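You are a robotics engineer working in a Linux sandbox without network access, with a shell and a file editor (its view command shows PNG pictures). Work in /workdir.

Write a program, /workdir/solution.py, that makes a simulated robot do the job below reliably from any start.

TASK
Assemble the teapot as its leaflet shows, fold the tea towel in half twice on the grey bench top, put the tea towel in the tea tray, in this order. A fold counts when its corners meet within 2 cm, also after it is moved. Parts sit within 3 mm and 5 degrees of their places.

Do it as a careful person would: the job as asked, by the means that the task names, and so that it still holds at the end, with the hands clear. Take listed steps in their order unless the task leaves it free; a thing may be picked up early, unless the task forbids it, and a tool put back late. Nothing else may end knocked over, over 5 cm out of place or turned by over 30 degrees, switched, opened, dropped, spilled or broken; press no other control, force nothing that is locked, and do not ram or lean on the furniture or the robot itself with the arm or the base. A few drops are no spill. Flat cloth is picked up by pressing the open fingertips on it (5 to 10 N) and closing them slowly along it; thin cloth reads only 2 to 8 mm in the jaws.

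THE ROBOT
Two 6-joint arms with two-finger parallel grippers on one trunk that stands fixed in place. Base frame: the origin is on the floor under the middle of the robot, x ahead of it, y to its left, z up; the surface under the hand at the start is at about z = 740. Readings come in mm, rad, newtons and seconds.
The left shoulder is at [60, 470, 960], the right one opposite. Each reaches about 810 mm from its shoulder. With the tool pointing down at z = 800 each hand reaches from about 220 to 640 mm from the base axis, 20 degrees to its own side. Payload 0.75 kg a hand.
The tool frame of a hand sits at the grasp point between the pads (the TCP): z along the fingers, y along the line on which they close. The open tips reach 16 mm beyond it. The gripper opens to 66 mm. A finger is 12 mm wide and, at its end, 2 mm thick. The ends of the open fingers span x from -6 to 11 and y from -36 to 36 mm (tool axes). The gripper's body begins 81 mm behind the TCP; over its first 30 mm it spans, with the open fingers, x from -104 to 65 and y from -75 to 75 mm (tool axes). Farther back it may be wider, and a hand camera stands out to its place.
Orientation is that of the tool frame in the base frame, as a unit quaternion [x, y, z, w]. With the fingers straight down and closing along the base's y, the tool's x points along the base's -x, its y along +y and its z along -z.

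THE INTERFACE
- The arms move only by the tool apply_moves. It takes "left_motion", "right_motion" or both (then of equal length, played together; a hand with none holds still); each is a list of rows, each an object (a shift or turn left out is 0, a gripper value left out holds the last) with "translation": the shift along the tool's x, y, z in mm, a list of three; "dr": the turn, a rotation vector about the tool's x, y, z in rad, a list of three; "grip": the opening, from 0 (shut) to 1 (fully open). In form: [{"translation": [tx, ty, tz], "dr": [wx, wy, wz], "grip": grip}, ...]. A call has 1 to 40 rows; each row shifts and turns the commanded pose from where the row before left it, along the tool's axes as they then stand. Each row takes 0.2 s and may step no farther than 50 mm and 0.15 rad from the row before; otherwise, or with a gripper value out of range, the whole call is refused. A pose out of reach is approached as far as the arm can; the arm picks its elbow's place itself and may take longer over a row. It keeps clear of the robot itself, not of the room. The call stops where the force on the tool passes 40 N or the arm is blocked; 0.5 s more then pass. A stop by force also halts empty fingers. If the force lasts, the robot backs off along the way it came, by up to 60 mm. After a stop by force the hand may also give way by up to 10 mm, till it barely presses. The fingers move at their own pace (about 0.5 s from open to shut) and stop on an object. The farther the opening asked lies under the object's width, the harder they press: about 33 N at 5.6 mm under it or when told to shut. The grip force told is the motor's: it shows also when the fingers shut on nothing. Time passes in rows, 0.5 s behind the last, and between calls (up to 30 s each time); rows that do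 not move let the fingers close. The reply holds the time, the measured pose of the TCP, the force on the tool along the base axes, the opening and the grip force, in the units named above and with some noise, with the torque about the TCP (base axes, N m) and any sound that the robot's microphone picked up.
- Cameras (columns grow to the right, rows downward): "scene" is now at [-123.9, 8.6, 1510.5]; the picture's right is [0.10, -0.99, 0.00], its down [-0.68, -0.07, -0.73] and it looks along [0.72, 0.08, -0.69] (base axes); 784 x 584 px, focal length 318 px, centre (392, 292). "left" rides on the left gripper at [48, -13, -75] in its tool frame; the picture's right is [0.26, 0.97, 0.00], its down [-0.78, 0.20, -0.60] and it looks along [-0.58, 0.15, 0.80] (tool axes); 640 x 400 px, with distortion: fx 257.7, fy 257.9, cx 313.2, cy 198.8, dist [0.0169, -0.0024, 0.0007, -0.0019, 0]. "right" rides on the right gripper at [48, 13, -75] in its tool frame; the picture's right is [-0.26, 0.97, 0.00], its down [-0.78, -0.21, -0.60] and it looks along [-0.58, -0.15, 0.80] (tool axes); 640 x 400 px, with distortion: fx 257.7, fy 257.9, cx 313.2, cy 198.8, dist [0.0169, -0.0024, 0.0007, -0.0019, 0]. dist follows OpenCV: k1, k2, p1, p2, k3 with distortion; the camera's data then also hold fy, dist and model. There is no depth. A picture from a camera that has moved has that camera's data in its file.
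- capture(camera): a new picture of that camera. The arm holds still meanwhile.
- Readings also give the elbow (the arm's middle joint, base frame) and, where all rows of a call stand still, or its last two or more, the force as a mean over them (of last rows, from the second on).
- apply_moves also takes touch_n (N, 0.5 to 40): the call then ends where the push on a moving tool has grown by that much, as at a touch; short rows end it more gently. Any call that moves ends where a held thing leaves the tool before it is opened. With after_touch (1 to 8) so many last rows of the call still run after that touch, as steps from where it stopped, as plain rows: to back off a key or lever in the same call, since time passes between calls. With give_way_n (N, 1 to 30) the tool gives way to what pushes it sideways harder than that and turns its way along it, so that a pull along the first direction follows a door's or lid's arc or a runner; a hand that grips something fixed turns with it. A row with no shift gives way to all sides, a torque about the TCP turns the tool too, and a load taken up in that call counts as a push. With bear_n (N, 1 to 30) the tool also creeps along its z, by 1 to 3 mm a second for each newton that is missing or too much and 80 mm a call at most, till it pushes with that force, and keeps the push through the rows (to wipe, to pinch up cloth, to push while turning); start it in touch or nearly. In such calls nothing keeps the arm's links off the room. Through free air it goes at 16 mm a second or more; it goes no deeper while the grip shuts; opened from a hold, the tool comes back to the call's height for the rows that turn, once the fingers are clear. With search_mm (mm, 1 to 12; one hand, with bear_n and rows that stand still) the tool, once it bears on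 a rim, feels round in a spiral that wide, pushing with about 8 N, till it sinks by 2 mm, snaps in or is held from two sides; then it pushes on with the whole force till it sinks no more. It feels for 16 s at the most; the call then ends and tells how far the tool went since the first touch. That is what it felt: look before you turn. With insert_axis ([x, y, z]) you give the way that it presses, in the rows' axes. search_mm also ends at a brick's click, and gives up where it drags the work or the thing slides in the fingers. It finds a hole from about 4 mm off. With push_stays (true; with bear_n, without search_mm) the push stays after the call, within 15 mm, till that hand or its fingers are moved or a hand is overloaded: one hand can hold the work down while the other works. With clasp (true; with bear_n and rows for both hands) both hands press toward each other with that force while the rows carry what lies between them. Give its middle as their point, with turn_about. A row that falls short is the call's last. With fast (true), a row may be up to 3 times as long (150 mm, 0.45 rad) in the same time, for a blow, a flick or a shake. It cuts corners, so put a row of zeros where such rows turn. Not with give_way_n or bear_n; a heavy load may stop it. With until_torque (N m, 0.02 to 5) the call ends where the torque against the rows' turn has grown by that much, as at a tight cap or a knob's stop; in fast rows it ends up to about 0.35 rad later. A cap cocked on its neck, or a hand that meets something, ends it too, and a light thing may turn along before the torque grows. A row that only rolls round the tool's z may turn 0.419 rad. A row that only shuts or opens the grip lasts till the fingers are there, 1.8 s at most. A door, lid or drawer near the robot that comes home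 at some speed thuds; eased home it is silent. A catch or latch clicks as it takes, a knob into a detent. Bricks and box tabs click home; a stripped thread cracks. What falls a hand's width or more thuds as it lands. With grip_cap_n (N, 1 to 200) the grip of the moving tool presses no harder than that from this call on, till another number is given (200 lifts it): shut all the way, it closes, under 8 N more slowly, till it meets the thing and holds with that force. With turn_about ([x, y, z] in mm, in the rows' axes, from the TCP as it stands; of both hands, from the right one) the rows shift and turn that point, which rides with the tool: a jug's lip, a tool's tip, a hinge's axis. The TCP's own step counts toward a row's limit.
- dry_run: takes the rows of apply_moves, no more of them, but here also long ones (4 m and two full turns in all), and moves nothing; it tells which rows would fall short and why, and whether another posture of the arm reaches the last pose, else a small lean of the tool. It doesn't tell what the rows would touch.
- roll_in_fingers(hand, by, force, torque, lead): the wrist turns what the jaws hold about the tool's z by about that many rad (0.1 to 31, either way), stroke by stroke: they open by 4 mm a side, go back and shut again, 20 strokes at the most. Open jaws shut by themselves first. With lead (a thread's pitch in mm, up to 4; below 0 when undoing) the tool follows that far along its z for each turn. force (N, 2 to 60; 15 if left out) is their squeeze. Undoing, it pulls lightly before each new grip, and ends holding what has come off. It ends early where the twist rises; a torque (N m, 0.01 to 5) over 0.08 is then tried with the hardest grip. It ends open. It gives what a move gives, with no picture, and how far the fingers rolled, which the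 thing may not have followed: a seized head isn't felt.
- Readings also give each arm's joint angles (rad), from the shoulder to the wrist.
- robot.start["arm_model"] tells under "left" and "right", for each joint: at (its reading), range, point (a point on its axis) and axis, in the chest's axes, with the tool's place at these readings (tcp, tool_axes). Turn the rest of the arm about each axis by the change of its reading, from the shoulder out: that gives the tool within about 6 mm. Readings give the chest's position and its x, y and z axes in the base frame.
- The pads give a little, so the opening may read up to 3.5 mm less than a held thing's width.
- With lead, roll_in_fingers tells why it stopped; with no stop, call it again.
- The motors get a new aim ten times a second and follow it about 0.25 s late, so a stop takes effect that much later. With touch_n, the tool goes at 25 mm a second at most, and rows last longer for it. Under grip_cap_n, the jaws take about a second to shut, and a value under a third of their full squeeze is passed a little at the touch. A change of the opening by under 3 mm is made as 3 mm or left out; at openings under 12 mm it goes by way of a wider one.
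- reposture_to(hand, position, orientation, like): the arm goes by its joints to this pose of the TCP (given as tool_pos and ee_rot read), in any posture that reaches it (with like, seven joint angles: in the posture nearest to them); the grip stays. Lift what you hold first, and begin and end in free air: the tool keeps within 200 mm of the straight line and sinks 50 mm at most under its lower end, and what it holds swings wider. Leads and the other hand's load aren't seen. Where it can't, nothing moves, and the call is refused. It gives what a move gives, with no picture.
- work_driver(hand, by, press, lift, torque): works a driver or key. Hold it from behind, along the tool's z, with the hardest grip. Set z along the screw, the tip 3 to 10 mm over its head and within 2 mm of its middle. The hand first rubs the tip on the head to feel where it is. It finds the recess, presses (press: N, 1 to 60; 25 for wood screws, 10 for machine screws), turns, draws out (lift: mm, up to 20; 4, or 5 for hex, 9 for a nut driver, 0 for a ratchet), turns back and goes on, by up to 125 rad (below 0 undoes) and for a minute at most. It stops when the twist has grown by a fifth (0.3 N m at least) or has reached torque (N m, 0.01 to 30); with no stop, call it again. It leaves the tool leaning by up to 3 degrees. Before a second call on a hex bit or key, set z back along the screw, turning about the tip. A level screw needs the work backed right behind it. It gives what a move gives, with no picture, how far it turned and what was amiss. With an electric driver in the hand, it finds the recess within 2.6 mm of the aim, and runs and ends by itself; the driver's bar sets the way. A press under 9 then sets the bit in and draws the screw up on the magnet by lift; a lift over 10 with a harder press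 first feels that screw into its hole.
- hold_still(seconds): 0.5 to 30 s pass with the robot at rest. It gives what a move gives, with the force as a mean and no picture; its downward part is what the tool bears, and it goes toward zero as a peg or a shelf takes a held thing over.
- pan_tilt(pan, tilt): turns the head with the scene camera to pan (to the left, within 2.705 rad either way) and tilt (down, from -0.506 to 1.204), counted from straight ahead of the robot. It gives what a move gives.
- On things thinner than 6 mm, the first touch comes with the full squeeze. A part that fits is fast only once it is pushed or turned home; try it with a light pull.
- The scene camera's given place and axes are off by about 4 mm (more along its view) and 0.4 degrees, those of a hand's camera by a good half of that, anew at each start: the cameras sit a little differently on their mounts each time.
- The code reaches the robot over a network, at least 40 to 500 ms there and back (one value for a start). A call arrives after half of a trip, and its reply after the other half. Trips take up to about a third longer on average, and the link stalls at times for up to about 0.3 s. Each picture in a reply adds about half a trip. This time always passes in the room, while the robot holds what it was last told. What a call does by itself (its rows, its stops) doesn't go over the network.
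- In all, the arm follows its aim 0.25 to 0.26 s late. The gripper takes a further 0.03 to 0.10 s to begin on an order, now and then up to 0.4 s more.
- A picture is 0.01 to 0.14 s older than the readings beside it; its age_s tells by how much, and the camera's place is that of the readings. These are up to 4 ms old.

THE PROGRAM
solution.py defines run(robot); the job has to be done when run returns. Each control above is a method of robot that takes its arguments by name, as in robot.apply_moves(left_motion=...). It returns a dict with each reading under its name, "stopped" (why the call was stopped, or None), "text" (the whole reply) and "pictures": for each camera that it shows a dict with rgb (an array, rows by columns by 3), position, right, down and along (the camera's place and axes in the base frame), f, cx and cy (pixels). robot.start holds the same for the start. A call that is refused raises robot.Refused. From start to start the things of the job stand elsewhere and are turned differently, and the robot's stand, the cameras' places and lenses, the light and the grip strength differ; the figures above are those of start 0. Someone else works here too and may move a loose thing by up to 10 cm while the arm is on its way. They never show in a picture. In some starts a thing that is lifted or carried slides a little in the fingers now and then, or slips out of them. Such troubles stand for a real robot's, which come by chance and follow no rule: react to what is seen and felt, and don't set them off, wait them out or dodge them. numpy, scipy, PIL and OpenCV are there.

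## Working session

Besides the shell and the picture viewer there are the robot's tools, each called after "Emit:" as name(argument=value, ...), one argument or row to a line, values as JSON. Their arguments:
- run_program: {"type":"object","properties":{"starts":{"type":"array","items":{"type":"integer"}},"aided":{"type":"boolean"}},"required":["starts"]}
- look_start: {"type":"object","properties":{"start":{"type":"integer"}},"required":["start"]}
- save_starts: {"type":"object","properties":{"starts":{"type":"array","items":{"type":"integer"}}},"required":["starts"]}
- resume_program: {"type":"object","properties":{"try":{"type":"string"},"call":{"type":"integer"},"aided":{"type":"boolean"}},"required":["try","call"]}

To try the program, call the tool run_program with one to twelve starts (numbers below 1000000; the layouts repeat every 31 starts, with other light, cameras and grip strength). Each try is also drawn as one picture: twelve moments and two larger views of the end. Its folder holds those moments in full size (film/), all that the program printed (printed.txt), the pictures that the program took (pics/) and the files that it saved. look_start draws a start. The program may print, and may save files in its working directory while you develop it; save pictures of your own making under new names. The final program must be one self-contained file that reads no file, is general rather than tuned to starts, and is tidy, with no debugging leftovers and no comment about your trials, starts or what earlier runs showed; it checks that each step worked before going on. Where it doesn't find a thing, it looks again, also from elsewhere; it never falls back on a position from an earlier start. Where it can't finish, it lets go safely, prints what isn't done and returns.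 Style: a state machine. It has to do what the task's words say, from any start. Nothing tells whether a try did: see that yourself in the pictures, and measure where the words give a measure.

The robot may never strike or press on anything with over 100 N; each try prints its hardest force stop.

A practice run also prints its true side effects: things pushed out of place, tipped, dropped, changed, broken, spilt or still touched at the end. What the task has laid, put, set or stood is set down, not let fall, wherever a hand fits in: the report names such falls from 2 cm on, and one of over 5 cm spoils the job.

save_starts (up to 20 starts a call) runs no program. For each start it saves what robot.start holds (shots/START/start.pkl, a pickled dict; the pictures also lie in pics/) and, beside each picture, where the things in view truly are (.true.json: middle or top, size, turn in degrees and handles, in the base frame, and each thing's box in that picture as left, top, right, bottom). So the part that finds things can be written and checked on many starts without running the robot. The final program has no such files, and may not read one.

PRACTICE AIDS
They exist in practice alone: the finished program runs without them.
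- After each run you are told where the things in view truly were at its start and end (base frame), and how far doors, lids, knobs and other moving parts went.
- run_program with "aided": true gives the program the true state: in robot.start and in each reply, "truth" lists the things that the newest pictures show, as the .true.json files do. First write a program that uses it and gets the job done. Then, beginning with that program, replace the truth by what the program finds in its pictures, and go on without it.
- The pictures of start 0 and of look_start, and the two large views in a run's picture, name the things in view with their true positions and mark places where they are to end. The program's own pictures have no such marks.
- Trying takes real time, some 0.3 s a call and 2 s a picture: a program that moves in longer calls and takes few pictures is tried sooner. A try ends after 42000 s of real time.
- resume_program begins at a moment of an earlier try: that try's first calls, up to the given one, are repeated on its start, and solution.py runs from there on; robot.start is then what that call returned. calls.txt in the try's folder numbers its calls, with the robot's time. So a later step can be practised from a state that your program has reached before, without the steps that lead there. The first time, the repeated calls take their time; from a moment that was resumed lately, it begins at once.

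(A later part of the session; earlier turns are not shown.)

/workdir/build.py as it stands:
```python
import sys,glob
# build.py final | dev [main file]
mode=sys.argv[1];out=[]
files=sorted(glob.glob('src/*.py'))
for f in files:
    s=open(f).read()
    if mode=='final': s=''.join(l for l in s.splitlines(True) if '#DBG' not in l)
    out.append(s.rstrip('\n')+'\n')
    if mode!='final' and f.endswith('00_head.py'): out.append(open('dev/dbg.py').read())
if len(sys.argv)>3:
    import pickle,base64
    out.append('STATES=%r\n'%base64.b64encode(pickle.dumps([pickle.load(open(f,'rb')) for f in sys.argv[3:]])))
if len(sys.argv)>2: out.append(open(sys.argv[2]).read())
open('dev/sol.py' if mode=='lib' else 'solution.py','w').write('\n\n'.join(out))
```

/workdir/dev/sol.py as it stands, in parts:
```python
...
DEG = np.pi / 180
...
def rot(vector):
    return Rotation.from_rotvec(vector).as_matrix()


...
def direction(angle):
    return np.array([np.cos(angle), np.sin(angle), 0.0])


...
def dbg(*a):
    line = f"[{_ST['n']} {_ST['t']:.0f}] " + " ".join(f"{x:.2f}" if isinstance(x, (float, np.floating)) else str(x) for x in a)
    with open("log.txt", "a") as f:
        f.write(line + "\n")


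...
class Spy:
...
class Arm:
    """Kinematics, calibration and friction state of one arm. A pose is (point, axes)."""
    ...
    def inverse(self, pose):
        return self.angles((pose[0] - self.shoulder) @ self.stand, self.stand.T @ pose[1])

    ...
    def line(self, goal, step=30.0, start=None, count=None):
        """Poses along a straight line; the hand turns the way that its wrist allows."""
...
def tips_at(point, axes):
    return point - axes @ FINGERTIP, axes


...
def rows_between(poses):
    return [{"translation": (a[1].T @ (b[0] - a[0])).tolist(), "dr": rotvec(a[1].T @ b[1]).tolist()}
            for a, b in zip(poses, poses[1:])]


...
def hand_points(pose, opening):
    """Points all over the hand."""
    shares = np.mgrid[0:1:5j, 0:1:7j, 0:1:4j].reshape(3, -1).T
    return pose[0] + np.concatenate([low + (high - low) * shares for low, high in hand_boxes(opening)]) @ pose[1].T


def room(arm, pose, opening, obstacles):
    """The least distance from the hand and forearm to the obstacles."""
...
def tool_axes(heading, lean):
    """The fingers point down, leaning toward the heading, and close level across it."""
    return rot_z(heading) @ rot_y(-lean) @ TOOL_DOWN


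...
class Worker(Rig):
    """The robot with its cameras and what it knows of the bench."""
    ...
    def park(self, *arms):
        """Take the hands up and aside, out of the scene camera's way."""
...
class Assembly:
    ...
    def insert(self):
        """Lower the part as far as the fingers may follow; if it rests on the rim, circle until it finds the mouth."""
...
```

View /tmp/m.png

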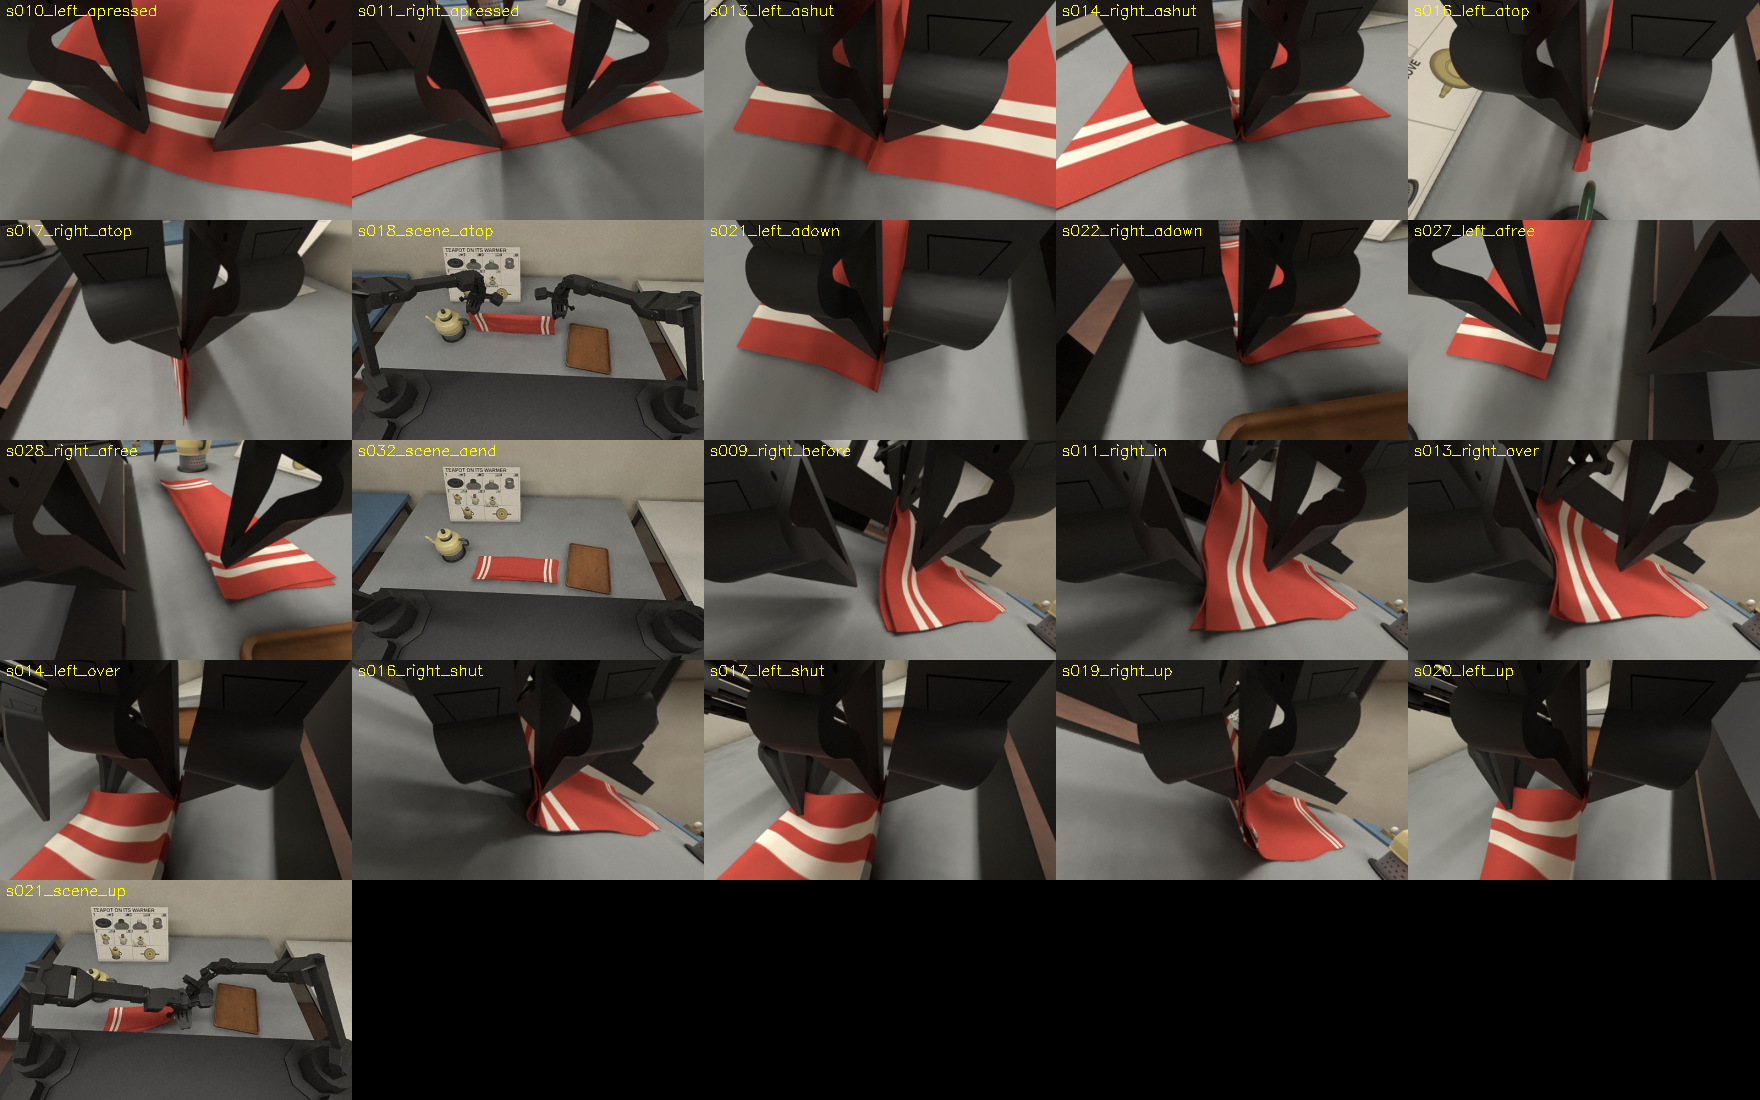

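```bash
cd /workdir && cat > /tmp/a.py <<'EOF'
import sys;sys.path.insert(0,'dev')
from sol import *
L,R=Arm('left'),Arm('right')
def hand(h,lean,side): return tool_axes(h*DEG,lean*DEG)@rot(np.array([side*DEG,0,0]))
E=-20;e=direction(E*DEG);d=direction((E+90)*DEG);p=np.array([400,40,780.])
def gap(l,r,ol=3,orr=3): return min(room(L,l,ol,hand_points(r,orr)),room(R,r,orr,hand_points(l,ol)))
for name,sc in (('in',lambda lean,s:hand(E-90,lean,-s)),('out',lambda lean,s:hand(E+90,-lean,s))):
  for n2,lf in (('fw',lambda lean,s:hand(E,lean,-s)),('bk',lambda lean,s:hand(E+180,-lean,s))):
    for lean in (10,20,30):
      for side in (20,30,40):
        print(name,n2,'scoop lean',lean,'lifter side',side,[[int(gap(tips_at(p,sc(lean,s)),tips_at(p-97*d,lf(ll,side)))) for ll in (20,0,-20,-40)] for s in (40,20,0)], L.inverse(tips_at(p,sc(lean,40)))[5]//DEG,R.inverse(tips_at(p-97*d,lf(-20,side)))[5]//DEG)
EOF
python /tmp/a.py
```

```text
in fw scoop lean 10 lifter side 20 [[0, 15, 30, 59], [0, 0, 19, 35], [0, 0, 0, 20]] -26.0 43.0
in fw scoop lean 10 lifter side 30 [[0, 29, 39, 67], [0, 0, 34, 44], [0, 0, 0, 35]] -26.0 26.0
in fw scoop lean 10 lifter side 40 [[12, 34, 51, 73], [13, 15, 40, 55], [15, 16, 16, 45]] -26.0 1.0
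in fw scoop lean 20 lifter side 20 [[0, 30, 49, 67], [0, 4, 41, 56], [4, 5, 6, 47]] 110.0 43.0
in fw scoop lean 20 lifter side 30 [[15, 35, 61, 74], [19, 23, 45, 68], [23, 24, 25, 53]] 110.0 26.0
in fw scoop lean 20 lifter side 40 [[32, 48, 73, 76], [37, 41, 57, 77], [41, 43, 43, 63]] 110.0 1.0
in fw scoop lean 30 lifter side 20 [[17, 39, 69, 74], [24, 30, 52, 72], [31, 32, 32, 61]] 51.0 43.0
in fw scoop lean 30 lifter side 30 [[35, 53, 75, 75], [44, 48, 64, 77], [49, 51, 51, 71]] 51.0 26.0
in fw scoop lean 30 lifter side 40 [[52, 69, 76, 77], [62, 66, 78, 78], [68, 69, 70, 79]] 51.0 1.0
in bk scoop lean 10 lifter side 20 [[0, 19, 26, 57], [0, 0, 23, 30], [0, 0, 0, 23]] -26.0 -137.0
in bk scoop lean 10 lifter side 30 [[0, 20, 44, 66], [0, 0, 26, 47], [0, 0, 0, 31]] -26.0 -154.0
in bk scoop lean 10 lifter side 40 [[11, 25, 60, 72], [13, 14, 31, 63], [16, 16, 15, 36]] -26.0 -179.0
in bk scoop lean 20 lifter side 20 [[0, 20, 44, 65], [0, 2, 31, 49], [6, 5, 4, 38]] 110.0 -137.0
in bk scoop lean 20 lifter side 30 [[11, 27, 62, 74], [19, 21, 37, 68], [25, 24, 23, 44]] 110.0 -154.0
in bk scoop lean 20 lifter side 40 [[29, 42, 74, 75], [37, 39, 50, 77], [43, 43, 41, 55]] 110.0 -179.0
in bk scoop lean 30 lifter side 20 [[14, 32, 62, 74], [24, 27, 44, 72], [32, 32, 31, 52]] 51.0 -137.0
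in bk scoop lean 30 lifter side 30 [[31, 47, 74, 75], [44, 45, 58, 77], [51, 51, 49, 63]] 51.0 -154.0
in bk scoop lean 30 lifter side 40 [[48, 64, 75, 76], [62, 64, 75, 78], [70, 69, 68, 79]] 51.0 -179.0
out fw scoop lean 10 lifter side 20 [[15, 29, 56, 66], [15, 17, 32, 57], [17, 17, 17, 34]] 152.0 43.0
out fw scoop lean 10 lifter side 30 [[36, 45, 64, 75], [36, 38, 48, 66], [38, 38, 38, 49]] 152.0 26.0
out fw scoop lean 10 lifter side 40 [[57, 61, 69, 78], [57, 60, 63, 71], [59, 60, 59, 64]] 152.0 1.0
out fw scoop lean 20 lifter side 20 [[29, 37, 64, 74], [29, 34, 41, 70], [33, 34, 33, 44]] -75.0 43.0
out fw scoop lean 20 lifter side 30 [[50, 57, 77, 78], [51, 55, 61, 79], [54, 55, 54, 62]] -75.0 26.0
out fw scoop lean 20 lifter side 40 [[69, 74, 78, 79], [71, 76, 80, 80], [75, 76, 75, 80]] -75.0 1.0
out fw scoop lean 30 lifter side 20 [[41, 51, 74, 77], [43, 50, 57, 76], [50, 50, 50, 58]] -131.0 43.0
out fw scoop lean 30 lifter side 30 [[62, 72, 77, 78], [64, 71, 77, 79], [71, 72, 71, 78]] -131.0 26.0
out fw scoop lean 30 lifter side 40 [[78, 78, 78, 79], [79, 80, 80, 80], [81, 81, 81, 81]] -131.0 1.0
out bk scoop lean 10 lifter side 20 [[14, 23, 44, 65], [15, 17, 26, 47], [17, 17, 17, 28]] 152.0 -137.0
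out bk scoop lean 10 lifter side 30 [[35, 42, 54, 70], [36, 38, 44, 57], [38, 38, 38, 45]] 152.0 -154.0
out bk scoop lean 10 lifter side 40 [[55, 57, 63, 75], [57, 58, 60, 66], [59, 60, 59, 60]] 152.0 -179.0
out bk scoop lean 20 lifter side 20 [[28, 35, 58, 73], [29, 34, 38, 63], [33, 34, 33, 39]] -75.0 -137.0
out bk scoop lean 20 lifter side 30 [[49, 55, 70, 78], [51, 55, 59, 74], [54, 55, 54, 59]] -75.0 -154.0
out bk scoop lean 20 lifter side 40 [[66, 70, 78, 79], [71, 74, 76, 80], [75, 76, 75, 78]] -75.0 -179.0
out bk scoop lean 30 lifter side 20 [[39, 50, 68, 77], [43, 49, 54, 75], [50, 50, 50, 54]] -131.0 -137.0
out bk scoop lean 30 lifter side 30 [[60, 70, 77, 78], [64, 70, 75, 79], [71, 72, 71, 75]] -131.0 -154.0
out bk scoop lean 30 lifter side 40 [[78, 78, 78, 79], [79, 79, 80, 80], [81, 81, 81, 81]] -131.0 -179.0
```

```bash
cd /workdir && cat > dev/d1.py <<'EOF'
def run(robot):
    w=Worker(Spy(robot));L,R=w.arms;w.park(L,R)
    for a,y,z,h,lean,side in [(R,-20,760,70,20,40),(R,-20,760,70,10,35),(R,-20,760,90,20,40),(R,-20,760,60,10,30),(R,-20,810,70,20,40),(R,-20,940,70,20,10),(R,-20,940,70,20,0),(L,60,745,-20,0,0),(L,60,745,160,0,0),(L,60,745,-20,20,0),(R,-350,770,0,0,0),(R,-150,745,90,0,0),(R,-150,880,90,0,0)]:
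        ax=tool_axes(h*DEG,lean*DEG)@rot(np.array([side*DEG,0,0]));xs=np.arange(420,190,-10)
        P=[a.pose]+a.line(tips_at(np.array([400,y,900.]),ax),count=6)+[tips_at(np.array([x,y,z],float),ax) for x in xs]
        r=robot.dry_run(**{a.side+'_motion':rows_between(P)});dbg(a.side,y,z,h,lean,side,'row7=420;',r['text'][:420].replace('\n',' '))
EOF
python build.py dev dev/d1.py
```

```text
(no output)
```

Emit:
run_program(
  starts=[0],
  aided=true,
)

```text
start 0: the program ran to its end; ended at 12 s after 15 calls; force stops 0; side effects: none; picture: runs/045_start0/film.png
truly, at the start (base frame, mm): teapot warmer base middle [519.0, 439.0, 746.0], turned -9.0 degrees; candle dish middle [668.0, -109.0, 746.0], turned -111.0 degrees; tealight middle [694.0, -316.0, 748.0], turned 129.0 degrees; warmer ring middle [609.0, 590.0, 762.0], turned -161.0 degrees; enamel teapot middle [327.0, 484.0, 786.0], turned -103.0 degrees; tea strainer middle [490.0, 689.0, 773.0], turned -99.0 degrees; teapot lid middle [632.0, 94.0, 756.0], turned 110.0 degrees; tea towel middle [435.0, 151.0, 741.0], its own corners [[286.0, -54.0, 742.0], [568.0, -56.0, 741.0], [577.0, 347.0, 741.0], [295.0, 349.0, 744.0]], 100% lying open; grey bench top top [600.0, 150.0, 740.0], turned -90.0 degrees; tray top [435.0, -213.0, 746.0], turned -91.0 degrees
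truly, at the end (base frame, mm): teapot warmer base middle [519.0, 439.0, 746.0], turned -9.0 degrees; candle dish middle [668.0, -109.0, 746.0], turned -111.0 degrees; tealight middle [694.0, -316.0, 748.0], turned 129.0 degrees; warmer ring middle [609.0, 590.0, 762.0], turned -161.0 degrees; enamel teapot middle [327.0, 484.0, 786.0], turned -103.0 degrees; tea strainer middle [490.0, 689.0, 773.0], turned -99.0 degrees; teapot lid middle [632.0, 94.0, 756.0], turned 110.0 degrees; tea towel middle [435.0, 151.0, 741.0], its own corners [[286.0, -54.0, 742.0], [568.0, -56.0, 741.0], [577.0, 347.0, 741.0], [295.0, 349.0, 744.0]], 100% lying open; grey bench top top [600.0, 150.0, 740.0], turned -90.0 degrees; tray top [435.0, -213.0, 746.0], turned -91.0 degrees
```

```bash
cd /workdir && cat runs/045*/log.txt
```

```text
[2 8] right -20 760 70 20 40 row7=420; right hand would fall short: row 19, 20, 21, 22, 23, 24, 25, 26, 27, 28, 29 (row 19: the arm would meet the robot's body; short by 10.0 mm and 0.0 rad; no clear posture reaches the last pose from here)
[2 8] right -20 760 70 10 35 row7=420; right hand would fall short: row 19, 20, 21, 22, 23, 24, 25, 26, 27, 28, 29 (row 19: the arm would meet the robot's body; short by 6.0 mm and 0.0 rad; no clear posture reaches the last pose from here)
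[2 8] right -20 760 90 20 40 row7=420; right hand would fall short: row 19, 20, 21, 22, 23, 24, 25, 26, 27, 28, 29 (row 19: the arm would meet the robot's body; short by 11.0 mm and 0.0 rad; no clear posture reaches the last pose from here)
[2 8] right -20 760 60 10 30 row7=420; right hand would fall short: row 20, 21, 22, 23, 24, 25, 26, 27, 28, 29 (row 20: the arm would meet the robot's body; short by 8.0 mm and 0.0 rad; no clear posture reaches the last pose from here)
[2 8] right -20 810 70 20 40 row7=420; right hand would fall short: row 19, 20, 21, 22, 23, 24, 25, 26, 27, 28, 29 (row 19: the arm would meet the robot's body; short by 4.0 mm and 0.0 rad; no clear posture reaches the last pose from here)
[2 8] right -20 940 70 20 10 row7=420; every row is in reach
[2 8] right -20 940 70 20 0 row7=420; every row is in reach
[2 8] left 60 745 -20 0 0 row7=420; left hand would fall short: row 27, 28, 29 (row 27: the arm would meet the robot's body; short by 10.0 mm and 0.0 rad; no clear posture reaches the last pose from here; it does with the tool turned by [-0.227, 0.471, 0.0] rad about the base axes)
[2 8] left 60 745 160 0 0 row7=420; left hand would fall short: row 28, 29 (row 28: the arm would meet the robot's body; short by 12.0 mm and 0.0 rad; no clear posture reaches the last pose from here; it does with the tool turned by [-0.227, 0.471, 0.0] rad about the base axes)
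[2 8] left 60 745 -20 20 0 row7=420; left hand would fall short: row 23, 24, 25, 26, 27, 28, 29 (row 23: the arm would meet the robot's body; short by 4.0 mm and 0.0 rad; no clear posture reaches the last pose from here)
[2 8] right -350 770 0 0 0 row7=420; right hand would fall short: row 29 (row 29: the arm would meet the robot's body; short by 5.0 mm and 0.0 rad; no clear posture reaches the last pose from here; it does with the tool turned by [-0.192, 0.192, 0.0] rad about the base axes)
[2 8] right -150 745 90 0 0 row7=420; right hand would fall short: row 24, 25, 26, 27, 28, 29 (row 24: the arm would meet the robot's body; short by 5.0 mm and 0.0 rad; no clear posture reaches the last pose from here)
[2 8] right -150 880 90 0 0 row7=420; every row is in reach
```

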